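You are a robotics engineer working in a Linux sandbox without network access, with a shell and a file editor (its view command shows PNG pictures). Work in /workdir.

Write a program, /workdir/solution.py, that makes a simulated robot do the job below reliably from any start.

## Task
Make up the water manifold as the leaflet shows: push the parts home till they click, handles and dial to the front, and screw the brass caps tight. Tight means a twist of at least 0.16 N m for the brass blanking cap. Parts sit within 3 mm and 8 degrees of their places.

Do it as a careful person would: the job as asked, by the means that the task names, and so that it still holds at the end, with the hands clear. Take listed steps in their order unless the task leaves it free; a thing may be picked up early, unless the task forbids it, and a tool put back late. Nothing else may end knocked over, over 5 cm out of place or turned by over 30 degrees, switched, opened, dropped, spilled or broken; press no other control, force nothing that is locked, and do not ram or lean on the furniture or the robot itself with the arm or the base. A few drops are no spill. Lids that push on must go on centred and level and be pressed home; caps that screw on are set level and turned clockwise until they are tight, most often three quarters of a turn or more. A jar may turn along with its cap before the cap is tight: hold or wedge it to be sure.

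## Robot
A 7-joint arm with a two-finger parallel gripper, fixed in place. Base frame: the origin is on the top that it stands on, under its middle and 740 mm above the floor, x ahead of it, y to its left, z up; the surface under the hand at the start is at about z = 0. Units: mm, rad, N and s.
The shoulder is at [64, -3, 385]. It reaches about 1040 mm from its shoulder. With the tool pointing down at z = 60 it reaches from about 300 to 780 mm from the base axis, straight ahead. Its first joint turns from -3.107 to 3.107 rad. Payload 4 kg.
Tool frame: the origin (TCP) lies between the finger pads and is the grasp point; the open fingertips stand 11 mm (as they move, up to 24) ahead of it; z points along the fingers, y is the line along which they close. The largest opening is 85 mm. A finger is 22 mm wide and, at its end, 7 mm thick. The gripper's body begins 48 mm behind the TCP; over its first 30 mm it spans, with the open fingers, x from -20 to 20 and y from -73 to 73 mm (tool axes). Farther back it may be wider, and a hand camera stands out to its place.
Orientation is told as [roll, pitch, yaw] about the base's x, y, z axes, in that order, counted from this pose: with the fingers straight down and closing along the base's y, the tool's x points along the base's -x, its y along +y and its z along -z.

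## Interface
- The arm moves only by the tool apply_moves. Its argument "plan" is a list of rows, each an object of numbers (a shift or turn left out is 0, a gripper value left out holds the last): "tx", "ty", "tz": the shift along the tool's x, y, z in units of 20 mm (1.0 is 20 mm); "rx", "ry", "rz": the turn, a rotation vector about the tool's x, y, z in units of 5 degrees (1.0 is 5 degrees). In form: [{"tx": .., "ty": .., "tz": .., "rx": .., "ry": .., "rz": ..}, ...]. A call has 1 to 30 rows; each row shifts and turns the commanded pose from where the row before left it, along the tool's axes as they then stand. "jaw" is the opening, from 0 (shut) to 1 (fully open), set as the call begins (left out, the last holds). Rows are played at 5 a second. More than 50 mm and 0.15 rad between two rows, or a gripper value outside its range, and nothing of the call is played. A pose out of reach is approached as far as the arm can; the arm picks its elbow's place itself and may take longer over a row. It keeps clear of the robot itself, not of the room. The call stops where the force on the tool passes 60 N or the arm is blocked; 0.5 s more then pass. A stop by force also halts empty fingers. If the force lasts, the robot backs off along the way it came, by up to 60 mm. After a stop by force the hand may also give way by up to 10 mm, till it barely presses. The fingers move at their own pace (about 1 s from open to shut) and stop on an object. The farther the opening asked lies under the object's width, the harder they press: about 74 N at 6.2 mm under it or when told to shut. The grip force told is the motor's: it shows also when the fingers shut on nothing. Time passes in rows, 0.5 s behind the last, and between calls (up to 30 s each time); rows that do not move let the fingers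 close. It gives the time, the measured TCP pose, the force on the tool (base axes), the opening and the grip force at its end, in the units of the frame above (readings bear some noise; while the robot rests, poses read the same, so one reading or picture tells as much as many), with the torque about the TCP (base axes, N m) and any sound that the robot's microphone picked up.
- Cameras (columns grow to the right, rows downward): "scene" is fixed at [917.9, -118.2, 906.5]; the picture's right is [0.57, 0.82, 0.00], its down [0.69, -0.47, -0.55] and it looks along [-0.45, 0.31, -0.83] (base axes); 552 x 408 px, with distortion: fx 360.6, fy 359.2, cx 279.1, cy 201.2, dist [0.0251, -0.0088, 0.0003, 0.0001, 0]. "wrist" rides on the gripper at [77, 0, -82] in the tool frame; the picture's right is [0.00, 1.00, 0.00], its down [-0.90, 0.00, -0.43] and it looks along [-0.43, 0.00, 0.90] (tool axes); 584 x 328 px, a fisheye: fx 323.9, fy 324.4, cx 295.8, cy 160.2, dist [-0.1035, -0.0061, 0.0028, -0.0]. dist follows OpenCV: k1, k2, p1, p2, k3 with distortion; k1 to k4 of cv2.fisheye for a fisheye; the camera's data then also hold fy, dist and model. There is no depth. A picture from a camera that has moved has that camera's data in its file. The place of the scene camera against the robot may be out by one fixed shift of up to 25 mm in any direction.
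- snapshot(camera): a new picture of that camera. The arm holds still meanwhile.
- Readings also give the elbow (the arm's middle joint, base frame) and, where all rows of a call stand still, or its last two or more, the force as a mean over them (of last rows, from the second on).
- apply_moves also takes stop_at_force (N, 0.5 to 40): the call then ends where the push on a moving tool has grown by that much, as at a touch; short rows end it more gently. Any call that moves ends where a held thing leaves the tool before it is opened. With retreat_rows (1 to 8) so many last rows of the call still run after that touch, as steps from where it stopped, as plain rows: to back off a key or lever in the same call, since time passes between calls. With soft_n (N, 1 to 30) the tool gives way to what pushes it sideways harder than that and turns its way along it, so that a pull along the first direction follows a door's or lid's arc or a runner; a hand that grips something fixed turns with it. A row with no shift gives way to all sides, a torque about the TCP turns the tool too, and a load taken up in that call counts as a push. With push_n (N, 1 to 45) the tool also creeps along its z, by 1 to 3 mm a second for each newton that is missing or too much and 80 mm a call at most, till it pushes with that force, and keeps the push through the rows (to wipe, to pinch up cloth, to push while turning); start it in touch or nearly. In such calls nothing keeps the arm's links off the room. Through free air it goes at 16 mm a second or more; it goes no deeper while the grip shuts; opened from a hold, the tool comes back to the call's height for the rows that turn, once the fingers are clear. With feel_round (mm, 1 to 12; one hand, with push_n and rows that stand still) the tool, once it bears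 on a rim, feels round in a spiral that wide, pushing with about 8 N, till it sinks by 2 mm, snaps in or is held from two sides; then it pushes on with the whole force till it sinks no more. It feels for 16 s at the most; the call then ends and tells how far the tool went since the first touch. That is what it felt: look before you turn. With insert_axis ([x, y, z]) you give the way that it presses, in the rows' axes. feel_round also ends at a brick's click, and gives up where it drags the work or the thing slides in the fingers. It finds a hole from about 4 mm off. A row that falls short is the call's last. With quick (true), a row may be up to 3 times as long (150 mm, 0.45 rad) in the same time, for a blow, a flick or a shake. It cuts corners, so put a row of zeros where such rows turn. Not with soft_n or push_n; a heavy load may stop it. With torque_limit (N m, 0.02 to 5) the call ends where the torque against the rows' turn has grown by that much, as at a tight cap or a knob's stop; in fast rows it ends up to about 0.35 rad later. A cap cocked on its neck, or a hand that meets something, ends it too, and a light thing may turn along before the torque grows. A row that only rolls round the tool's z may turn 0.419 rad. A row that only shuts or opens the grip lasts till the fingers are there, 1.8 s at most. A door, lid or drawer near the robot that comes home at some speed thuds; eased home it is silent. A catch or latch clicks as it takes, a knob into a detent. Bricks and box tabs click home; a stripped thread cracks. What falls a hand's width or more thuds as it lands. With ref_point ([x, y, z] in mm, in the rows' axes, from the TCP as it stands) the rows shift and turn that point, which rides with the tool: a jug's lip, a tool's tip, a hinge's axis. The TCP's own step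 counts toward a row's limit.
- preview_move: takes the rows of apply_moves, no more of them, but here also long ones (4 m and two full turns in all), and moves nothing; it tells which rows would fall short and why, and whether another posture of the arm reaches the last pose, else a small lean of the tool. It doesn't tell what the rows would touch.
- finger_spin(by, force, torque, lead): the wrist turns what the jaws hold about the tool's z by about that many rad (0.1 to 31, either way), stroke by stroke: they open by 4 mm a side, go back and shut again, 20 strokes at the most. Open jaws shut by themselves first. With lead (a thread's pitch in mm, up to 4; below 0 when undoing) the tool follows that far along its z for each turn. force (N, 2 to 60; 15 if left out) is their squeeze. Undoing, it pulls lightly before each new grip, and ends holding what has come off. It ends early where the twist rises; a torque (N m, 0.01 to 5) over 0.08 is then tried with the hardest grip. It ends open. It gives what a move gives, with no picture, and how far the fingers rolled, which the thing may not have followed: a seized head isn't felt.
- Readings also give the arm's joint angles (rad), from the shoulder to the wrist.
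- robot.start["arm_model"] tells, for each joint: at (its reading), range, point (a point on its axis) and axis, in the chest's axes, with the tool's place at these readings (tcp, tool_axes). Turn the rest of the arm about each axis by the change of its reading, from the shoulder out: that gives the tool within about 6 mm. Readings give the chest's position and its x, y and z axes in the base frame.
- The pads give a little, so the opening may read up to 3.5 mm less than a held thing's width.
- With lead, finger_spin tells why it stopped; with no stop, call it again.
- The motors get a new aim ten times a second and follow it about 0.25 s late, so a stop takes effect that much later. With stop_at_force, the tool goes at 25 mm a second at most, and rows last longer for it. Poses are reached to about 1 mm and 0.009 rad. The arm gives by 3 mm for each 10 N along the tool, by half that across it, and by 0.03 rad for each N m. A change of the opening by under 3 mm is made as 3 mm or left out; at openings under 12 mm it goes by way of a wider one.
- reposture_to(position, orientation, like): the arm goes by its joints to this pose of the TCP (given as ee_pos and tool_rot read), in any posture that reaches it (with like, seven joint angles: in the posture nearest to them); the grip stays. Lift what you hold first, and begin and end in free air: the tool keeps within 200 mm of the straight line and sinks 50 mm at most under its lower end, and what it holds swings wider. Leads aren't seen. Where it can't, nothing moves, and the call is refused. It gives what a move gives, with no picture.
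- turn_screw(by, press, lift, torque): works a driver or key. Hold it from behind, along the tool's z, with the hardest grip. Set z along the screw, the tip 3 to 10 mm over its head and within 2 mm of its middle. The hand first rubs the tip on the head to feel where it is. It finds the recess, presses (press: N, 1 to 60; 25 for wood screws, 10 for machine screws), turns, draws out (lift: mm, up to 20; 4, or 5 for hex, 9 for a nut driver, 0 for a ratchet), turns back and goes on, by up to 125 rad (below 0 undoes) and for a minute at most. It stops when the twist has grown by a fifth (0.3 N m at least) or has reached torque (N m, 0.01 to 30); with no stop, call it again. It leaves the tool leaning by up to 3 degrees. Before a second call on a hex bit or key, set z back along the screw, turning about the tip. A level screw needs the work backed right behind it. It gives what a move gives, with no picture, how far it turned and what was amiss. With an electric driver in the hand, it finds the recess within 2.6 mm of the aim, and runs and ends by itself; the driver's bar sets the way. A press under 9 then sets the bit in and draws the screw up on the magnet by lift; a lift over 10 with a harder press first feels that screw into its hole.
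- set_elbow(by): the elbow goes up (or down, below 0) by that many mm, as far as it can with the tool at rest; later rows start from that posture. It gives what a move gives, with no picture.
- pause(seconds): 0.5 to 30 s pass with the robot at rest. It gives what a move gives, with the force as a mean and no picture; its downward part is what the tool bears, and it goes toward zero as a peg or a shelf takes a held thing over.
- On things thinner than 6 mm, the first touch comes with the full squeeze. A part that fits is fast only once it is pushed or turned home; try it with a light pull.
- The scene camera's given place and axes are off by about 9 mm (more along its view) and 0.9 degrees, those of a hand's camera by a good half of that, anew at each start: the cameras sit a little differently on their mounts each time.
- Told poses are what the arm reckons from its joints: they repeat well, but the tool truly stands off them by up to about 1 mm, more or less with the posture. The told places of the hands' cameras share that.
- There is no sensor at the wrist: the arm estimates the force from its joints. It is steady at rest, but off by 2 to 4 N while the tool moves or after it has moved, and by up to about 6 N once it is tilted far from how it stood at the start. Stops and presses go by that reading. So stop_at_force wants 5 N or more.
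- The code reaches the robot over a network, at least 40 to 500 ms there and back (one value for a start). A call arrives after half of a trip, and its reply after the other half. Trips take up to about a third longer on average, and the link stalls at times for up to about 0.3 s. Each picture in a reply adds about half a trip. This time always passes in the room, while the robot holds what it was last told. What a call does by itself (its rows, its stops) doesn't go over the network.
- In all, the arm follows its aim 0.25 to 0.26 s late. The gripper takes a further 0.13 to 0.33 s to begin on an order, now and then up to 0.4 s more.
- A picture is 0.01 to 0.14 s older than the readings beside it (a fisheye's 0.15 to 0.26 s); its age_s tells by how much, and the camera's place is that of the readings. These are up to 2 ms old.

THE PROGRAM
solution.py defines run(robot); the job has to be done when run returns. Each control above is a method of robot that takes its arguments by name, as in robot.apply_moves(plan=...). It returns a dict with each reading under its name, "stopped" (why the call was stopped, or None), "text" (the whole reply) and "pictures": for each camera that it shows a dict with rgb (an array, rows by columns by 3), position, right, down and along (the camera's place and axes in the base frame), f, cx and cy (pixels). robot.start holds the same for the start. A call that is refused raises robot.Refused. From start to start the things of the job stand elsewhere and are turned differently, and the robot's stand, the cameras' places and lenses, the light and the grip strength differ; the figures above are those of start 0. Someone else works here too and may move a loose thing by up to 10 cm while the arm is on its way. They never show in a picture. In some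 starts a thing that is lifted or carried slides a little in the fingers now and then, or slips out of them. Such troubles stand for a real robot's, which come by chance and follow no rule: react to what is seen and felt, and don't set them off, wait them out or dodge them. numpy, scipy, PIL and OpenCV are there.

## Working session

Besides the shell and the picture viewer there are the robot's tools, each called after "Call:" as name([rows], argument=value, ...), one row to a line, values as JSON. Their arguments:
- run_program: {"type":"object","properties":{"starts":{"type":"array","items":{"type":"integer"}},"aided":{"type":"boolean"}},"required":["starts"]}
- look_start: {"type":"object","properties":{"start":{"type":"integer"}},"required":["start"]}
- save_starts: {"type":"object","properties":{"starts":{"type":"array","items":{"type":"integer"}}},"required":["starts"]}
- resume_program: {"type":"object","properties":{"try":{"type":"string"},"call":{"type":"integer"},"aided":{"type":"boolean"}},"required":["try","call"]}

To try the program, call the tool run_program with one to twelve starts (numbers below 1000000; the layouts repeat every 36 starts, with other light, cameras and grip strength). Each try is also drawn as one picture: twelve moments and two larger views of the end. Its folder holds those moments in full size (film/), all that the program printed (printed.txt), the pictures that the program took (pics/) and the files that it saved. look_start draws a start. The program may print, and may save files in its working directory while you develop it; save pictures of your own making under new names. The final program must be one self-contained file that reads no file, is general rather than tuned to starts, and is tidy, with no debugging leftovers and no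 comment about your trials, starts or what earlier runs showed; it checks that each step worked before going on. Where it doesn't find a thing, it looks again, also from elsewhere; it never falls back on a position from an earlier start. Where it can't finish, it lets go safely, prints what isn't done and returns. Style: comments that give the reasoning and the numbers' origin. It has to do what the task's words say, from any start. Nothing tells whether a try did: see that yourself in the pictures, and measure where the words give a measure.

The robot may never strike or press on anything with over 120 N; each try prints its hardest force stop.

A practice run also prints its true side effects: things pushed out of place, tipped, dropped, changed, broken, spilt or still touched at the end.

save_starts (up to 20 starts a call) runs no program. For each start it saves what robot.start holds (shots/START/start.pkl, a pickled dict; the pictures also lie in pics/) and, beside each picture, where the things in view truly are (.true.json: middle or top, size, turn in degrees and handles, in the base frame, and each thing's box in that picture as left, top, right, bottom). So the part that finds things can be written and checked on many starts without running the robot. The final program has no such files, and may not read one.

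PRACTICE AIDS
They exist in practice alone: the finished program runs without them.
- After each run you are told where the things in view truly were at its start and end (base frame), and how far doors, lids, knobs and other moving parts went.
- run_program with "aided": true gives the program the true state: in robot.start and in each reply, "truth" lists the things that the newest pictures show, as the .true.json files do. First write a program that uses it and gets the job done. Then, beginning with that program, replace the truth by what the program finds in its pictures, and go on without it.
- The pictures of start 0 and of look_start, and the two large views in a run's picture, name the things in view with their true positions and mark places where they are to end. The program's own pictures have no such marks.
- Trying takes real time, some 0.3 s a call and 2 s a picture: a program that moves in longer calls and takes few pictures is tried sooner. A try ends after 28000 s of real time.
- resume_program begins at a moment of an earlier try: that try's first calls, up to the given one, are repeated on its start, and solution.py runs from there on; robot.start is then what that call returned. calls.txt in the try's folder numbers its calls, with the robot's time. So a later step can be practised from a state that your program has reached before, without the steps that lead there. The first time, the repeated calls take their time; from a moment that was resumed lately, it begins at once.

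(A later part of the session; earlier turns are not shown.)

```bash
cd /workdir; wc -l src/*.py; cat src/s1_model.py src/s2_arm.py
```

```text
    52 src/d_gather.py
    31 src/d_proxy.py
    32 src/d_truth.py
    42 src/d_wrap.py
   358 src/s1_model.py
   328 src/s2_arm.py
   377 src/s3_vis.py
   241 src/s3b_scene.py
   234 src/s4_plan.py
   343 src/s5_job.py
  2038 total
"""Makes up the water manifold: pipes, valves, coupler, caps and gauge, in the leaflet's order.

Everything is found in the wrist camera's pictures, by matching small solid models of the
things.  The same models keep the hand clear of the things and say where a part may be held.
Lengths are in mm, forces in N, angles in rad; a pose is a 4 x 4 matrix in the base frame.
"""
import functools
import itertools

import cv2
import numpy as np
from scipy.optimize import least_squares
from scipy.spatial.transform import Rotation

X, Y, Z = np.eye(3)
DEG = np.pi / 180


class Trouble(Exception):
    """A step did not go as planned.  It may be tried again after a new look."""


class NoWay(Trouble):
    """The arm has no free way to a pose; nothing has moved."""


# ---------------------------------------------------------------------------- poses

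def unit(v):
    return v / np.linalg.norm(v, axis=-1, keepdims=True)


def wrap(angle):
    return (angle + np.pi) % (2 * np.pi) - np.pi


def shift(v):
    pose = np.eye(4)
    pose[:3, 3] = v
    return pose


def turn(rotation_vector):
    pose = np.eye(4)
    pose[:3, :3] = cv2.Rodrigues(np.array(rotation_vector, float))[0]
    return pose


def frame(origin, z, x):
    """The pose with this z axis whose x axis lies as near to x as it can."""
    z = unit(np.array(z, float))
    x = unit(x - z * (z @ x))
    pose = shift(origin)
    pose[:3, :3] = np.c_[x, np.cross(z, x), z]
    return pose


def on_bench(x, y, yaw):
    return shift([x, y, 0]) @ turn(Z * yaw)


def yaw_of(pose):
    return np.arctan2(pose[1, 0], pose[0, 0])


def carry(pose, points):
    """Points (n x 3) given in the frame of a pose, or of a stack of poses, in the frame outside."""
    return points @ np.swapaxes(pose[..., :3, :3], -1, -2) + pose[..., None, :3, 3]


def difference(a, b):
    """Shift and rotation vector from pose a to pose b, in the axes of a."""
    step = np.linalg.inv(a) @ b
    return step[:3, 3], Rotation.from_matrix(step[:3, :3]).as_rotvec()


def straight(a, b, step, angle=0.13):
    """Poses on the straight way from a to b (a left out), at most step and angle apart."""
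    move, spin = difference(a, b)
    n = int(max(1, np.ceil(np.linalg.norm(move) / step), np.ceil(np.linalg.norm(spin) / angle)))
    return [a @ shift(move * i / n) @ turn(spin * i / n) for i in range(1, n + 1)]


def spaced(low, high, step):
    return np.linspace(low, high, int(np.ceil((high - low) / step)) + 1)


def lattice(*axes):
    return np.stack(np.meshgrid(*axes, indexing="ij"), -1).reshape(-1, len(axes))


# ---------------------------------------------------------------------------- solids

class Solid:
    """A box, or a cylinder about its z axis, with its half sizes and its colour class.

    Of a "plain" solid only the outline is matched in pictures, and of one without a colour nothing.
    """

    def __init__(self, pose, half, colour=None, is_round=False):
        self.pose, self.half = pose, np.array(half, float)
        self.colour, self.is_round = colour, is_round

    def distance(self, points):
        """Signed distance of points from the surface, negative inside."""
        p = np.abs((points - self.pose[:3, 3]) @ self.pose[:3, :3])
        if self.is_round:
            over = [np.hypot(p[..., 0], p[..., 1]) - self.half[0], p[..., 2] - self.half[2]]
        else:
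            over = [p[..., i] - self.half[i] for i in range(3)]
        return np.sqrt(sum(np.maximum(o, 0) ** 2 for o in over)) + np.minimum(np.maximum.reduce(over), 0)

    def entry(self, eye, rays, grow=0):
        """How far along each ray from the eye the solid begins; inf where the ray misses it."""
        eye, rays = (eye - self.pose[:3, 3]) @ self.pose[:3, :3], rays @ self.pose[:3, :3] + 1e-9
        half = self.half + grow
        one, other = (-half - eye) / rays, (half - eye) / rays
        near, far = np.minimum(one, other).max(-1), np.maximum(one, other).min(-1)
        if self.is_round:
            flat = rays[:, 0] ** 2 + rays[:, 1] ** 2
            middle = -(rays[:, :2] @ eye[:2]) / flat
            chord = np.sqrt(np.maximum(middle ** 2 + (half[0] ** 2 - eye[:2] @ eye[:2]) / flat, 0))
            near, far = np.maximum(near, middle - chord), np.minimum(far, middle + chord)
        return np.where((near < far) & (near > 0), near, np.inf)

    def skin(self, step):
        """Points on the surface, about step apart."""
        x, y, z = (spaced(-h, h, step) for h in self.half)
        if self.is_round:
            around = spaced(0, 2 * np.pi, min(step / self.half[0], 0.8))[1:]
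            r, a, h = lattice(spaced(0, self.half[0], step), around, z).T
            points = np.c_[r * np.cos(a), r * np.sin(a), h]
        else:
            points = lattice(x, y, z)
        points = carry(self.pose, np.unique(points.round(3), axis=0))
        return points[self.distance(points) > -0.01]

    def outline(self, eye, step):
        """Points on the edges that may show from the eye, and the edges' directions there."""
        lines = []
        if self.is_round:
            r, h = self.half[0], self.half[2]
            around = spaced(0, 2 * np.pi, min(step / r, 0.4))[1:]
            ring = np.c_[np.cos(around), np.sin(around), 0 * around]
            lines += [(r * ring + Z * end, np.cross(Z, ring)) for end in (-h, h)]
            eye = (eye - self.pose[:3, 3]) @ self.pose[:3, :3]
            if np.hypot(*eye[:2]) > r:
                for side in (-1, 1):
                    a = np.arctan2(eye[1], eye[0]) + side * np.arccos(r / np.hypot(*eye[:2]))
                    lines.append((lattice([r * np.cos(a)], [r * np.sin(a)], spaced(-h, h, step)), Z))
        else:
            for along in range(3):
                axes = [spaced(-h, h, step) if i == along else (-h, h) for i, h in enumerate(self.half)]
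                lines.append((lattice(*axes), np.eye(3)[along]))
        points = np.concatenate([p for p, _ in lines])
        tangents = np.concatenate([np.broadcast_to(t, p.shape) for p, t in lines])
        return carry(self.pose, points), tangents @ self.pose[:3, :3].T


def box(low, high, colour=None):
    low, high = np.array(low, float), np.array(high, float)
    return Solid(shift((low + high) / 2), (high - low) / 2, colour)


def rod(start, end, radius, colour=None, axis=Z, at=(0, 0, 0)):
    """A cylinder that runs from start to end along a main axis through the point at."""
    pose = frame(np.array(at) + axis * (start + end) / 2, axis, np.roll(axis, 1))
    return Solid(pose, (radius, radius, (end - start) / 2), colour, True)


class Thing:
    """Solids that move together.  The pose is None while it is not known.

    A thing of the kind "room" is only space that the hand keeps out of; it hides nothing.
    """

    def __init__(self, name, solids, pose=None, kind="fixture"):
        self.name, self.solids, self.pose, self.kind = name, solids, pose, kind
        corners = np.concatenate([carry(s.pose, lattice(*zip(-s.half, s.half))) for s in solids])
        self.bounds = box(corners.min(0), corners.max(0))

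    def distance(self, points):
        """Signed distance of points that are given in the thing's own frame."""
        return np.minimum.reduce([s.distance(points) for s in self.solids])

    def gap(self, points, limit):
        """Distance of base frame points from the thing, told up to limit."""
        local = (points - self.pose[:3, 3]) @ self.pose[:3, :3]
        near = (np.abs(local - self.bounds.pose[:3, 3]) < self.bounds.half + limit).all(-1)
        gaps = np.full(near.shape, float(limit))
        if near.any():
            gaps[near] = np.minimum(self.distance(local[near]), limit)
        return gaps

    def entry(self, eye, rays, grow=0):
        """How far along each ray from the eye, both in the base frame, the thing begins."""
        eye, rays = (eye - self.pose[:3, 3]) @ self.pose[:3, :3], rays @ self.pose[:3, :3]
        depth = np.full(len(rays), np.inf)
        inside = self.bounds.distance(eye) < 2 * grow + 1
        near = np.isfinite(self.bounds.entry(eye, rays, grow)) | inside
        if near.any():
            depth[near] = np.minimum.reduce([s.entry(eye, rays[near], grow) for s in self.solids])
        return depth

    @property
    def middle(self):
        return (self.pose @ self.bounds.pose)[:3, 3]


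def gaps(things, points, limit):
    return np.minimum.reduce([np.full(points.shape[:-1], float(limit))] + [t.gap(points, limit) for t in things])


def in_sight(points, eye, things, slack=1):
    """Which of the points no thing hides from the eye."""
    rays, free = unit(points - eye), np.ones(len(points), bool)
    for thing in things:
        if thing.kind != "room":
            free &= thing.entry(eye, rays) > np.linalg.norm(points - eye, axis=1) - slack
    return free


# ---------------------------------------------------------------------------- the kit
# All sizes are the things' own, measured in close pictures.  A part's frame has its origin in
# the middle of the end that goes on first, z along its axis and x towards its handle or dial.

def standing(height=0):
    return shift(Z * height)


def upside_down(length):
    return shift(Z * length) @ turn(X * np.pi)


def lying(length, height, roll=0):
    """The part's axis lies along x at this height; at roll 0 its front looks along y."""
    return frame([-length / 2, 0, height], X, np.array([0, np.cos(roll), np.sin(roll)]))


class Part(Thing):
    """A loose part.  rests names the ways in which it can rest on the bench.

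    lying_hold is (place along the axis, width there, how far the middle of that width lies to
    the front); top_hold is (width, how far the fingertips reach down from the upper end).
    """

    def __init__(self, kind, name, solids, length, rests, lying_hold, top_hold):
        super().__init__(name, solids, kind=kind)
        self.length, self.rests = length, rests
        self.lying_hold, self.top_hold = lying_hold, top_hold
        self.has_front = kind in ("valve", "gauge")
        self.reversible = kind in ("pipe", "coupler")
        self.handy = ("lying", "rolled over", "standing") if kind == "cap" else ("lying", "rolled over")
        self.skin = np.concatenate([s.skin(7) for s in solids])
        self.place = None           # where it belongs: its port's x and the height of its foot
        self.seat = None            # its pose there, with its front to the front
        self.base = None            # for a cap, the valve that it goes on
        self.seated = False         # it has been put there, if only loosely
        self.turned = 0             # for a cap, how far it has been screwed on


def pipe(name, length):
    # Its ends show a dark bore in a glinting rim.
    solids = [rod(0, 0.1, 7.5, "plain"), rod(0.1, length - 0.1, 7.5, "copper"), rod(length - 0.1, length, 7.5, "plain")]
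    return Part("pipe", name, solids, length, {"lying": lying(length, 7.5)}, (length - 20, 15, 0), (15, 24))


def valve(colour):
    # Its flat brass end mirrors the lamps, so that may show in any colour.
    solids = [rod(0.8, 3.3, 10.5, "dark"), rod(3.3, 19, 13.5, "white"), rod(19, 48, 12.7, "white"),
              rod(48, 53.5, 13, colour), rod(53.5, 57.5, 14, "white"), rod(57.5, 67.9, 12.2, "brass"),
              rod(67.9, 68, 12.2, "plain"), rod(12, 18.5, 7.3, colour, X, (0, 0, 40.5)),
              box((18.5, -15.3, 35), (26, 15.3, 46), colour)]
    # It rolls until one end of its lever meets the bench.
    rests = {"lying": lying(68, 13.8, 3 * DEG), "rolled over": lying(68, 13.8, 177 * DEG),
             "standing": standing(), "upside down": upside_down(68)}
    return Part("valve", colour + " valve", solids, 68, rests, (40.5, 41, 6.5), (24, 9.5))


def coupler():
    solids = [rod(0, 2.5, 11, "dark"), rod(2.5, 19, 13.5, "white"), rod(19, 37, 12.5, "white"),
              rod(37, 53.5, 13.5, "white"), rod(53.5, 56, 11, "dark")]
    rests = {"lying": lying(56, 13.5), "standing": standing()}
    return Part("coupler", "coupler", solids, 56, rests, (28, 26, 0), (27, 20))


def cap():
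    rests = {"standing": standing(), "upside down": upside_down(18), "lying": lying(18, 16)}
    # Its ribbed side is chamfered down to a flat top.
    solids = [rod(0, 16, 15.5, "polished"), rod(16, 18, 13.7, "polished")]
    return Part("cap", "cap", solids, 18, rests, (11, 32, 0), (32, 12.5))


def gauge():
    solids = [rod(0, 36, 7.5, "brass"), rod(36, 47, 9, "brass"), rod(-12, 11.5, 25, "dark", X, (0, 0, 71)),
              rod(11.5, 12, 22, "dial", X, (0, 0, 71))]
    rests = {"lying": lying(96, 12, -90 * DEG), "standing": standing()}
    return Part("gauge", "gauge", solids, 96, rests, (71, 50, 0), (24, 36))


# The manifold's frame has its origin on the bench under the middle of the board; x runs from
# the blue inlet to the far end, and y away from the labels, so that -y is the front.
BOARD = (170, 55, 12)       # half its length, half its width, its thickness
PORTS = (-99, -33, 33, 99)
PORT_FLOOR, PORT_MOUTH = 49, 72
SOCKET_DEPTH = 26           # of the valves and the coupler
CAP_SET, CAP_TRAVEL = 5, 7  # a cap set on a valve overlaps its thread by 5, and screws down 7 more
PITCH = 2


def port(x):
    return [rod(31, PORT_MOUTH - 2.5, 13.5, "white", at=(x, 0, 0)),
            rod(PORT_MOUTH - 2.5, PORT_MOUTH, 11, "dark", at=(x, 0, 0)),
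            rod(PORT_MOUTH - 0.1, PORT_MOUTH, 8, "dark", at=(x, 0, 0))]


def manifold():
    runs = [(-195, -180, 12, "blue"), (-180, -155, 11, "copper"), (-152, -125, 18, "white"),
            (-125, 120, 15, "white"), (120, 150, 18, "white"), (150, 168, 12, "white"),
            (-73, -59, 17.5, "dark"), (59, 73, 17.5, "dark")]
    solids = [rod(*run, X, (0, 0, 31)) for run in runs] + [s for x in PORTS for s in port(x)]
    return Thing("manifold", solids + [box((-BOARD[0], -BOARD[1], 0), BOARD, "plain")])


# The pipes' rack is screwed down beside the board; a pipe's foot stands 6 above the bench in it.
RACK_HOLES = [(-291.5 + 48 * i, 85, 6) for i in range(-2, 3)]
BENCH = ((-590, -310, 0), (560, 400, 0))        # the bench's top without a rim of 25


def rack():
    return Thing("rack", [box((-411.5, 62, 0), (-171.5, 108, 28))])


def leaflet():
    """An A3 card that leans back by 30 degrees on two gussets; the origin lies under its middle."""
    foot, ridge = np.array([0, -96, 0]), np.array([0, 57, 265])
    card = Solid(frame((foot + ridge) / 2, ridge - foot, X), (210, 1, 153), "white")
    steps = [box((-208, -94 + 0.577 * (z + 30), z), (208, 96 - 0.147 * z, z + 30)) for z in range(0, 240, 30)]
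    return Thing("leaflet", [card] + steps)


def stand():
    """The robot's own pedestal, plate, first link and pole."""
    solids = [rod(0, 72, 102, at=(10, 0, 0)), box((-105, -127, 72), (118, 220, 98)),
              rod(98, 440, 55, at=(60, 0, 0)), rod(98, 112, 47, at=(-58, 175, 0)),
< truncated lines 358-385 >
...idth / 2 - 5.5) / 57.15)))


def hand_body():
    """Palm, body, camera and the arm's last links, in the tool frame."""
    return Thing("hand", [box((-20, -45, -88), (20, 45, -47)), rod(-140, -80, 38), rod(-355, -140, 45),
                          box((-52, -25, -116), (0, 25, -80)), box((30, -15, -111), (96, 15, -79)),
                          box((0, -48, -161), (78, 48, -136))], np.eye(4))


BODY_POINTS = np.concatenate([s.skin(14 if s.half[2] < 50 else 25) for s in hand_body().solids])
BODY_POINTS = BODY_POINTS[hand_body().distance(BODY_POINTS) > -0.1]


@functools.lru_cache(maxsize=64)
def hand_points(width):
    """Points on the hand's surface at this opening, in the tool frame."""
    tip, half = fingertip(width), width / 2
    knots = [-90, -68, tip - 44, tip - 30, tip - 17, tip]
    knuckle = 60 + 0.14 * width
    points = []
    for z in spaced(-90, tip, 6):
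        outer = np.interp(z, knots, [knuckle, knuckle, half + 29, half + 15, half + 9, half + 7])
        inner = np.interp(z, knots, [30, 30, half + 3, half, half, half])
        side = np.interp(z, knots, [20, 20, 19, 12, 11, 11])
        section = np.r_[lattice([-side, side], spaced(inner, outer - 8, 10), [z]),
                        lattice([-min(side, 14), 0, min(side, 14)], [outer], [z])]
        points += [section, section * [1, -1, 1]]
    return np.concatenate(points + [BODY_POINTS])


def tool_pose(reading):
    pose = shift(reading["ee_pos"])
    pose[:3, :3] = Rotation.from_euler("xyz", reading["tool_rot"]).as_matrix() @ UPRIGHT
    return pose


def lean_of(tool):
    return np.arccos(np.clip(-tool[2, 2], -1, 1))


def to_polar(pose):
    """A tool pose as the arm feels it: bearing, reach and height of the wrist, lean (2), spin."""
    wrist = pose[:3, 3] - WRIST * pose[:3, 2] - SHOULDER
    bearing = np.arctan2(wrist[1], wrist[0])
    local = turn(-Z * bearing) @ pose
    lean = np.cross(-Z, local[:3, 2])
    lean *= np.arccos(np.clip(-local[2, 2], -1, 1)) / max(np.linalg.norm(lean), 1e-9)
    spin = yaw_of(DOWN @ turn(-lean) @ local)
    return np.array([bearing, np.hypot(*wrist[:2]), wrist[2], lean[0], lean[1], spin])


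def from_polar(bearing, reach, height, lean_x, lean_y, spin):
    return (shift(SHOULDER) @ turn(Z * bearing) @ shift([reach, 0, height]) @ turn([lean_x, lean_y, 0])
            @ DOWN @ turn(Z * spin) @ shift(Z * WRIST))


def strain(pose):
    """How awkward a pose is for the arm with its elbow up: 0 is easy, inf is out of reach."""
    bearing, reach, height, _, _, spin = to_polar(pose)
    upper, lower, span = 421, 314, np.hypot(reach, height)
    # The elbow's range leaves the wrist 243 to 735 from the shoulder; beyond 1.75 rad to the
    # left the upper arm comes near the pole.
    if not 246 < span < 722 or reach < 150 or not -2.4 < bearing < 1.75:
        return np.inf
    slope = np.arctan2(height, reach) - np.arccos((lower ** 2 + span ** 2 - upper ** 2) / (2 * lower * span))
    forearm = np.array([np.cos(slope) * np.cos(bearing), np.cos(slope) * np.sin(bearing), np.sin(slope)])
    bend = np.arccos(np.clip(forearm @ pose[:3, 2], -1, 1))
    if bend > 1.95:
        return np.inf
    return (max(0, 290 - span) / 35 + max(0, 265 - span) / 4 + max(0, span - 680) / 40 + max(0, bend - 1.6) * 3
            + max(0, 0.35 - bend) * 3 + max(0, abs(spin) - 2) * 1.5 + max(0, bearing - 1.4) * 3)


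class Joints:
    """The arm's kinematics, from the model that the robot gives at the start."""

    def __init__(self, start):
        model = start["arm_model"]
        chest = shift(start["chest position"])
        chest[:3, :3] = np.array(start["chest axes"]).T
        self.zero = np.array(model["at"])
        # The joints keep a little short of their ends; the elbow's last bit is needed close to the robot.
        self.range = np.array(model["range"]) + np.outer([0.06, 0.06, 0.06, 0.005, 0.06, 0.06, 0.06], [1, -1])
        self.points = carry(chest, np.array(model["point"]))
        self.axes = unit(np.array(model["axis"]) @ chest[:3, :3].T)
        axes = np.array(model["tool_axes"])
        self.tool = chest @ frame(model["tcp"], axes[2], axes[0])

    def forward(self, angles):
        """The tool's pose, and a point on each joint's axis with the axes' directions."""
        moved, points, axes = np.eye(4), [], []
        for point, axis, angle in zip(self.points, self.axes, angles - self.zero):
            points.append(moved[:3, :3] @ point + moved[:3, 3])
            axes.append(moved[:3, :3] @ axis)
            step = turn(axis * angle)
            step[:3, 3] = point - step[:3, :3] @ point
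            moved = moved @ step
        return moved @ self.tool, np.array(points), np.array(axes)

    def track(self, angles, path, elbow_up):
        """Joint angles and joint places along a path, as far as the arm can follow it.

        Like the arm's controller this takes the least joint motion; with elbow_up it also
        counts on the elbow being raised on the way.
        """
        states = []
        for goal in path:
            for attempt in range(8):
                pose, points, axes = self.forward(angles)
                spin = cv2.Rodrigues(goal[:3, :3] @ pose[:3, :3].T)[0][:, 0]
                error = np.r_[(goal[:3, 3] - pose[:3, 3]) / 300, spin]
                if attempt > 0 and np.linalg.norm(error) < 0.004:
                    break
                jacobian = np.c_[np.cross(axes, pose[:3, 3] - points) / 300, axes].T
                wish = np.zeros(7)
                if elbow_up and attempt == 0:
                    wish[2] = np.clip(-0.5 * angles[2], -0.2, 0.2)
                    wish[[4, 6]] = np.clip(angles[[4, 6]], -2.6, 2.6) - angles[[4, 6]]
                step = wish + jacobian.T @ np.linalg.solve(jacobian @ jacobian.T + 5e-4 * np.eye(6),
                                                           error - jacobian @ wish)
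                angles = np.clip(angles + step, *self.range.T)
            else:
                break
            states.append((angles, points))
        return states


def elbow_offset(points):
    """How far the elbow has swung out of the upright plane through shoulder and wrist."""
    return abs((points[3] - SHOULDER) @ unit(np.cross(Z, points[5] - SHOULDER)))


def link_points(points):
    """Points along the upper arm and the forearm, which are about 50 mm in radius."""
    return np.r_[np.linspace(points[2], points[3], 6), np.linspace(points[3], points[5], 9)]


class Arm:
    """Moves the tool clear of the known things, and keeps count of the commanded pose."""

    def __init__(self, robot, obstacles):
        self.robot, self.obstacles = robot, obstacles
        self.joints = Joints(robot.start)
        self.reading = robot.start
        self.pose = tool_pose(self.reading)
        self.opening = OPEN
        self.load = None            # points of a held part, in the tool frame
        self.sounds = ""            # the names of all that was heard, one after the other

    @property
    def measured(self):
        return tool_pose(self.reading)

    @property
    def angles(self):
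        return np.array(self.reading["joint angles"])

    @property
    def force(self):
        return np.array(self.reading["ft_force"])

    @property
    def width(self):
        return self.reading["gripper_width"]

    def call(self, control, **arguments):
        try:
            self.reading = getattr(self.robot, control)(**arguments)
        except self.robot.Refused as refusal:
            raise Trouble(f"{control} was refused: {refusal}")
        self.sounds += str(self.reading.get("heard") or "")
        return self.reading["stopped"]

    def play(self, path, **options):
        """Plays up to 30 poses as rows.  Returns why the call stopped early, or None."""
        rows = []
        for a, b in zip([self.pose] + path, path):
            move, spin = difference(a, b)
            values = np.r_[move / 20, spin / (5 * DEG)]
            rows.append(dict(zip(("tx", "ty", "tz", "rx", "ry", "rz"), values.tolist())))
        stopped = self.call("apply_moves", plan=rows, **options)
        self.pose = path[-1]
        if not stopped and "out of reach" in self.reading["text"]:
            stopped = "out of reach"
        if stopped:
            self.pose = self.measured
        return stopped

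    def move(self, goal, step=30):
        """A short straight move that is expected to meet nothing."""
        self.follow(straight(self.pose, goal, step))

    def feel(self, goal, force, step=5):
        """A slow straight move that ends at a touch.  Tells whether there was one."""
        path = straight(self.pose, goal, step)
        for first in range(0, len(path), 30):
            stopped = self.play(path[first:first + 30], stop_at_force=force)
            if stopped and "as much as was asked" not in stopped:
                raise Trouble(stopped)
            if stopped:
                return True
        return False

    def aim(self, goal):
        """What to command to get to a goal farther on: the joints' friction holds the tool off by up to 2 mm."""
        return shift((self.pose - self.measured)[:3, 3].clip(-2, 2)) @ goal

    def roll(self, goal):
        """Turns the tool about its own axis by the last joint alone, so that the others do not shake it."""
        angles = self.angles
        angles[6] -= difference(self.measured, goal)[1][2]
        orientation = Rotation.from_matrix(goal[:3, :3] @ UPRIGHT).as_euler("xyz")
        try:
            stopped = self.call("reposture_to", position=goal[:3, 3].tolist(), orientation=orientation.tolist(),
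                                like=angles.tolist())
        except Trouble as t:
            print("roll refused", t)
            stopped = self.play(straight(self.pose, goal, 5, 0.1))
        self.pose = self.measured if stopped else goal
        if stopped:
            raise Trouble(stopped)

    def grip(self, opening):
        if abs(opening - self.opening) > 0.5:
            self.opening = opening
            self.play([self.pose], jaw=min(opening / OPEN, 1))

    def raise_elbow(self):
        self.call("set_elbow", by=400)

    def follow(self, path):
        """Plays a path, and raises the elbow whenever the turning of the tool has swung it out."""
        while path:
            offset = elbow_offset(self.joints.forward(self.angles)[1])
            states = self.joints.track(self.angles, path[:30], elbow_up=False)
            good = len(list(itertools.takewhile(lambda s: elbow_offset(s[1]) < max(140, offset + 50), states)))
            count = max(good, 4)
            stopped = self.play(path[:count])
            if stopped:
                raise Trouble(stopped)
            path = path[count:]
            if path and good < 30:
                self.raise_elbow()
        move, spin = difference(self.pose, self.measured)
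        if np.linalg.norm(move) > 6 or np.linalg.norm(spin) > 0.05:
            self.pose = self.measured
            raise Trouble("the tool fell short of its pose")

    def clearance(self, poses, opening, load=None, ignore=(), limit=30):
        """For each tool pose the least gap between the things and the hand with its load."""
        points = hand_points(opening) if load is None else np.r_[hand_points(opening), load]
        things = [t for t in self.obstacles() if t not in ignore]
        return gaps(things, carry(np.array(poses), points), limit).min(-1)

    @staticmethod
    def hop(poses, points, things, margin=18):
        """Lifts a row of poses into the lowest arch on which the points pass over the things, or gives None."""
        points = carry(np.array(poses), points)
        lifts = np.maximum(0, margin - points[..., 2].min(-1))
        for _ in range(24):
            raised = points + lifts[:, None, None] * Z
            blocked = gaps(things, raised, margin).min(-1) < margin
            if not blocked.any():
                return [shift(Z * lift) @ pose for lift, pose in zip(lifts, poses)]
            # The neighbours of a blocked pose rise too, since the hand sweeps what lies between.
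            lifts += 18 * (np.convolve(blocked, [1, 1, 1])[1:-1] > 0)
            lifts = np.minimum(np.maximum.accumulate(lifts), np.maximum.accumulate(lifts[::-1])[::-1])
        return None

    def plan(self, start, angles, goal, opening, load=None, ignore=()):
        """A free path that swings round the robot's axis, with the joint angles at its end."""
        points = hand_points(opening) if load is None else np.r_[hand_points(opening), load]
        things = [t for t in self.obstacles() if t not in ignore]
        a, b = to_polar(start), to_polar(goal)
        # Spin and last joint turn against each other; that tells which turn the spin is in.
        a[5] += 2 * np.pi * np.round((-angles[6] - angles[4] * np.cos(angles[5]) - a[5]) / (2 * np.pi))
        spins = [s for s in b[5] + 2 * np.pi * np.arange(-1, 2) if abs(s) < 3.9]
        reason = "the spin is out of range"
        for b[5] in sorted(spins, key=lambda s: abs(s) + 0.3 * abs(s - a[5])):
            change = np.abs(b - a)
            length = change[0] * max(a[1], b[1]) + np.hypot(*change[1:3]) + 150 * np.hypot(*change[3:5])
            count = int(max(length / 42, (np.linalg.norm(change[3:]) + change[0]) / 0.16)) + 2
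            arch = self.hop([from_polar(*p) for p in np.linspace(a, b, count)], points, things)
            if arch is None:
                reason = "something stands in the hand's way"
                continue
            path = []
            corners = [start] + arch + [goal]
            for before, after in zip(corners, corners[1:]):
                if not np.allclose(before, after, atol=1e-4):
                    path += straight(before, after, 48, 0.145)
                    # The arm lags by more than a row: let it catch up at the arch's two corners.
                    if after is arch[0] or (after is arch[-1] and after[2, 3] > goal[2, 3] + 1):
                        path += [after]
            states = self.joints.track(angles, path or [goal], elbow_up=True)
            if len(states) < max(len(path), 1):
                reason = "the way is out of reach"
                continue
            links = np.array([link_points(places) for _, places in states])
            if gaps([t for t in things if t.name != "stand"], links, 70).min() >= 70:
                return path, states[-1][0]
            reason = "something stands in the arm's way"
        raise NoWay(reason)

    def go(self, goal, opening=None):
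        """Travels to a pose over whatever stands between.  An empty hand takes the opening on the way."""
        if elbow_offset(self.joints.forward(self.angles)[1]) > 125:
            self.raise_elbow()
        width = self.width if opening is None else max(opening, self.width)
        path, _ = self.plan(self.pose, self.angles, goal, width, self.load)
        if opening is not None:
            self.grip(opening)
        self.follow(path)
```

```bash
cd /workdir; cat src/s4_plan.py
```

```text
# ---------------------------------------------------------------------------- holds and places

HOVER = 90              # the hand waits this far behind a hold, where the camera sees the part well
ABOVE = 45              # a carried part stops this far above its place, clear of any socket's rim
BENCH_GAP = 2           # left between the fingertips and the bench
TOUCH = 7               # a push that is surely a touch: the force reading drifts by up to 4 N
FIRM = 54               # above the firmest push fit (45 N) and below the arm's own stop (60 N)
STROKE = 90 * DEG       # the jaws then feel a cap's axis from two sides, at a stroke's two ends


class Hold:
    """A tool pose that grips a part; part_pose is the part's pose, maybe taken end for end."""

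    def __init__(self, tool, part_pose, width, cost, exact):
        self.tool, self.part_pose, self.width, self.cost = tool, part_pose, width, cost
        self.exact = exact          # the jaws square the part up well enough to fit it from this hold
        self.opening = None

    @property
    def hover(self):
        return self.tool @ shift(-Z * HOVER)

    def tool_for(self, part_pose):
        return part_pose @ np.linalg.inv(self.part_pose) @ self.tool


def leaning_tools(closing, lean):
    """Both tool orientations that close along a level direction and lean about it."""
    z = -Z * np.cos(lean) - np.cross(closing, Z) * np.sin(lean)
    return [frame((0, 0, 0), z, np.cross(side * closing, z)) for side in (1, -1)]


def upright_holds(part, pose):
    """Holds from above on a part that stands on one of its ends."""
    width, depth = part.top_hold
    upside_down = pose[2, 2] < 0
    if upside_down and part.kind == "valve":
        width, depth = 27, 18
    top = carry(pose, np.array([Z * (0 if upside_down else part.length)]))[0]
    # The gauge is held by its two faces, the round parts from any side.
    bearings = [yaw_of(pose)] if part.kind == "gauge" else np.arange(0, 180, 15) * DEG
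    for bearing, lean in itertools.product(bearings, np.arange(-60, 61, 15) * DEG):
        for tool in leaning_tools(np.array([np.cos(bearing), np.sin(bearing), 0]), lean):
            tip = top + (tool[:3, 2] - Z) * depth / 2
            tip[2] = max(tip[2], BENCH_GAP + 11 * abs(np.sin(lean)))
            yield Hold(shift(tip) @ tool @ shift(-Z * fingertip(width)), pose, width, abs(lean) * 3, True)


def lying_holds(part, pose):
    """Holds on a lying part.  Leaning towards its upper end lets the hand stand it up."""
    along, width, offset = part.lying_hold
    axis = unit(pose[:3, 2] * [1, 1, 0])
    across = np.cross(Z, axis)
    middle = pose[:3, 3] + axis * along + across * offset * np.sign(across @ pose[:3, 0])
    ways = [(across, middle, width, True)]
    if part.kind == "gauge":
        ways += [(turn(Z * a * DEG)[:3, :3] @ across, middle, width, False) for a in (-50, -25, 25, 50)]
    elif part.length < 70:
        ways.append((axis, pose[:3, 3] + axis * part.length / 2, part.length, False))
    for (closing, middle, width, exact), lean in itertools.product(ways, np.arange(-60, 66, 5) * DEG):
        for tool in leaning_tools(closing, lean):
            # The pads' lowest corners come down beside the place that is to be held.
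            tip = (middle + 11 * tool[:3, 2]) * [1, 1, 0] + Z * (BENCH_GAP + 11 * abs(np.sin(lean)))
            if part.kind == "cap":
                tip[2] += 4
            cost = max(0, abs(lean) - 50 * DEG) * 4 + (0 if exact else 1)
            yield Hold(shift(tip) @ tool @ shift(-Z * fingertip(width)), pose, width, cost, exact)


def holds(part, pose):
    if abs(pose[2, 2]) > 0.5:
        return list(upright_holds(part, pose))
    ends = [pose, pose @ upside_down(part.length)] if part.reversible else [pose]
    return [hold for end in ends for hold in lying_holds(part, end)]


class Planner:
    """Chooses how to hold a part and where to take it."""

    def __init__(self, arm):
        self.arm = arm
        self.tried = []             # tool poses of the present step's earlier tries

    def cost(self, tool):
        """The arm's strain at a pose; a new try prefers other poses than those that have failed."""
        like = [difference(tool, other) for other in self.tried]
        return strain(tool) + 2 * sum(np.linalg.norm(move) < 25 and np.linalg.norm(spin) < 0.3 for move, spin in like)

    def is_free(self, tools, opening, part, margin):
        lowest = carry(np.array(tools), hand_points(opening))[..., 2].min()
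        return lowest > BENCH_GAP - 1 and self.arm.clearance(tools, opening, ignore=[part], limit=margin).min() >= margin

    def free_holds(self, part, candidates, margin):
        """The holds that the hand can come down to and lift from, with cost and opening, cheapest first."""
        found = []
        for hold in candidates:
            hold.cost += max(self.cost(hold.tool), strain(hold.hover), strain(shift(Z * 40) @ hold.tool))
            way = [hold.tool @ shift(-Z * back) for back in (0, 20, 45, HOVER)]
            way += [shift(Z * up) @ hold.tool for up in (20, 45)]
            for extra, cost in ((20, 0), (11, 1)):
                hold.opening = min(hold.width + extra, OPEN)
                if hold.cost < np.inf and self.is_free(way, hold.opening, part, margin):
                    hold.cost += cost
                    found.append(hold)
                    break
        return sorted(found, key=lambda hold: hold.cost)

    def placings(self, part, hold, poses, margin):
        """Of (cost, pose) pairs those to which the hold can bring the part, with the arm's cost added."""
        options = []
        for cost, placed in poses:
            tool = hold.tool_for(placed)
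            spin = to_polar(tool)[5]
            cost += self.cost(tool) + 4 * max(0, lean_of(tool) - 45 * DEG)
            options.append((cost + 0.25 * abs(spin - to_polar(hold.tool)[5]) + 0.3 * abs(spin), placed))
        for cost, placed in sorted(options, key=lambda option: option[0]):
            way = [shift(Z * up) @ hold.tool_for(placed) for up in (1, 15, 35, 60)]
            if cost < np.inf and self.is_free(way, min(hold.width + 12, OPEN), part, margin):
                yield cost, placed

    def rehearse(self, part, hold, places, start):
        """The first of the places that the arm can go through with, and its state there; or None."""
        arm = self.arm
        try:
            angles = arm.plan(*start, hold.hover, hold.opening)[1]
        except NoWay:
            return None
        way = straight(hold.hover, hold.tool, 30)
        states = arm.joints.track(angles, way, elbow_up=False)
        if len(states) < len(way):
            return None
        load = carry(np.linalg.inv(hold.tool) @ hold.part_pose, part.skin)
        for placed in places:
            above = shift(Z * ABOVE) @ hold.tool_for(placed)
            try:
                angles = arm.plan(hold.tool, states[-1][0], above, hold.width, load, ignore=[part])[1]
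            except NoWay:
                continue
            if arm.joints.track(angles, [hold.tool_for(placed)], elbow_up=False):
                return placed, (above, angles)
        return None

    def fitting(self, part, pose, seat, start, margin):
        """A hold on the part at this pose, and the pose in which that puts it on its seat; or None."""
        # With more lean than this the hand would lie on the manifold.
        candidates = [h for h in holds(part, pose) if h.exact and lean_of(h.tool_for(seat)) < 71 * DEG]
        turns = [(1.0 * (part.has_front and angle != 0), seat @ turn(Z * angle * DEG)) for angle in range(0, 360, 15)]
        options = []
        for hold in self.free_holds(part, candidates, margin)[:24]:
            places = list(itertools.islice(self.placings(part, hold, turns, margin), 7))[::3]
            if places:
                options.append((hold.cost + places[0][0], hold, [placed for _, placed in places]))
        for _, hold, places in sorted(options, key=lambda option: option[0])[:8]:
            result = self.rehearse(part, hold, places, start)
            if result:
                return hold, result[0]
        return None

    def spots(self, part, bench):
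        """Places round the manifold with room for a part and for the hand, the handiest first."""
        points = carry(bench, lattice(np.arange(-440, 450, 40), np.arange(-240, 250, 40), [20]))
        room = gaps([t for t in self.arm.obstacles() if t is not part], points, 130)
        radius = np.hypot(*(points - SHOULDER)[:, :2].T)
        cost = np.abs(radius - 520) / 100 + (130 - room) / 30 + np.linalg.norm(points - part.middle, axis=1) / 500
        chosen = []
        for i in np.argsort(cost):
            if room[i] > 55 and all(np.linalg.norm(points[i] - other) > 100 for other in chosen):
                chosen.append(points[i])
        return [point * [1, 1, 0] for point in chosen[:6]]

    def resting(self, part, seat, bench, start, margin):
        """A hold and a place on the bench from which the part can then be fitted; or None."""
        candidates = self.free_holds(part, holds(part, part.pose), margin)
        for spot, hold in itertools.product(self.spots(part, bench), candidates[:4] + candidates[4:40:6]):
            poses = []
            for rest, yaw, roll in itertools.product(part.rests, range(0, 360, 30), range(0, 360, 30)):
                placed = shift(spot) @ turn(Z * yaw * DEG) @ part.rests[rest] @ turn(Z * roll * DEG)
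                tool = hold.tool_for(placed)
                rolls = rest == "lying" and not part.has_front
                if rest in part.handy and (roll == 0 or rolls) and abs(tool[2, 1]) < 0.25 and lean_of(tool) < 66 * DEG:
                    # The next hold is easiest with the part's upper end towards the robot.
                    poses.append((1 + placed[:3, 2] @ unit(spot - SHOULDER * [1, 1, 0]), placed))
            for _, placed in itertools.islice(self.placings(part, hold, poses, 8), 3):
                result = self.rehearse(part, hold, [placed], start)
                if result and self.fitting(part, placed, seat, result[1], 7):
                    return hold, placed
        return None

    def pressing(self, part):
        """The tool pose in which the shut fingertips rest on a seated part's upper end."""
        top, options = carry(part.pose, part.length * Z[None])[0], []
        # Close to the robot the hand has to lean.  It then pushes with the long outer edge of one
        # fingertip, and that edge has to lie across the gauge's round head.
        for yaw in (90, 270) if part.kind == "gauge" else range(0, 360, 15):
            for lean in np.arange(-30, 31, 10) * DEG:
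                tool = (shift(top) @ turn(Z * (yaw_of(part.pose) + yaw * DEG)) @ DOWN @ turn(X * lean)
                        @ shift([0, -7 * np.sign(lean), -fingertip(0)]))
                spin = to_polar(tool)[5]
                cost = max(self.cost(tool), strain(shift(-Z * FIRM * SPRING) @ tool)) + 4 * abs(lean)
                options.append((cost + 0.3 * abs(spin) + 0.3 * abs(spin - to_polar(self.arm.pose)[5]), tool))
        for cost, tool in sorted(options, key=lambda option: option[0]):
            if cost < np.inf and self.is_free([tool, shift(Z * 30) @ tool], 0, part, 5):
                return tool
        raise NoWay(f"the hand cannot get on top of the {part.name}")

    def turning(self, part, angle):
        """A hold on a seated part, and the tool poses that turn it by the angle, or by as much of it as they can."""
        holds = [h for h in upright_holds(part, part.pose) if lean_of(h.tool) < 31 * DEG]
        holds = self.free_holds(part, holds, 4)
        for share in (1, 0.5, 0.25):
            steps = np.sign(angle) * spaced(0, abs(share * angle), 0.12)[1:]
            # Seen from above the tool's spin runs clockwise.
            for hold in sorted(holds, key=lambda h: h.cost + abs(to_polar(h.tool)[5] - share * angle / 2)):
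                path = [hold.tool_for(part.pose @ turn(Z * step)) for step in steps]
                if (abs(to_polar(hold.tool)[5] - share * angle) < 2.6 and max(map(strain, path)) < np.inf
                        and self.is_free(path, hold.opening, part, 4)):
                    return hold, path
        raise NoWay(f"the hand cannot turn the {part.name}")

    def screwing(self, cap):
        """An upright hold at which a stroke begins; it is deep enough for all of the cap's way down."""
        options, width = [], cap.top_hold[0]
        for yaw in range(0, 360, 15):
            tool = shift(Z * (fingertip(width) - 2.5)) @ cap.seat @ turn(Z * yaw * DEG) @ DOWN
            # The last joint is kept away from its ends, where the others would have to help it.
            options.append((self.cost(tool) + abs(to_polar(tool)[5] + STROKE / 2), Hold(tool, cap.seat, width, 0, True)))
        for cost, hold in sorted(options, key=lambda option: option[0]):
            hold.opening = width + 10
            way = [shift(Z * 30) @ hold.tool] + [hold.tool @ turn(Z * a) for a in spaced(0, STROKE, 0.3)]
            if cost < np.inf and self.arm.clearance(way, hold.opening, ignore=[cap, cap.base]).min() > 3:
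                return hold
        raise NoWay("the hand cannot get on top of the cap")
```

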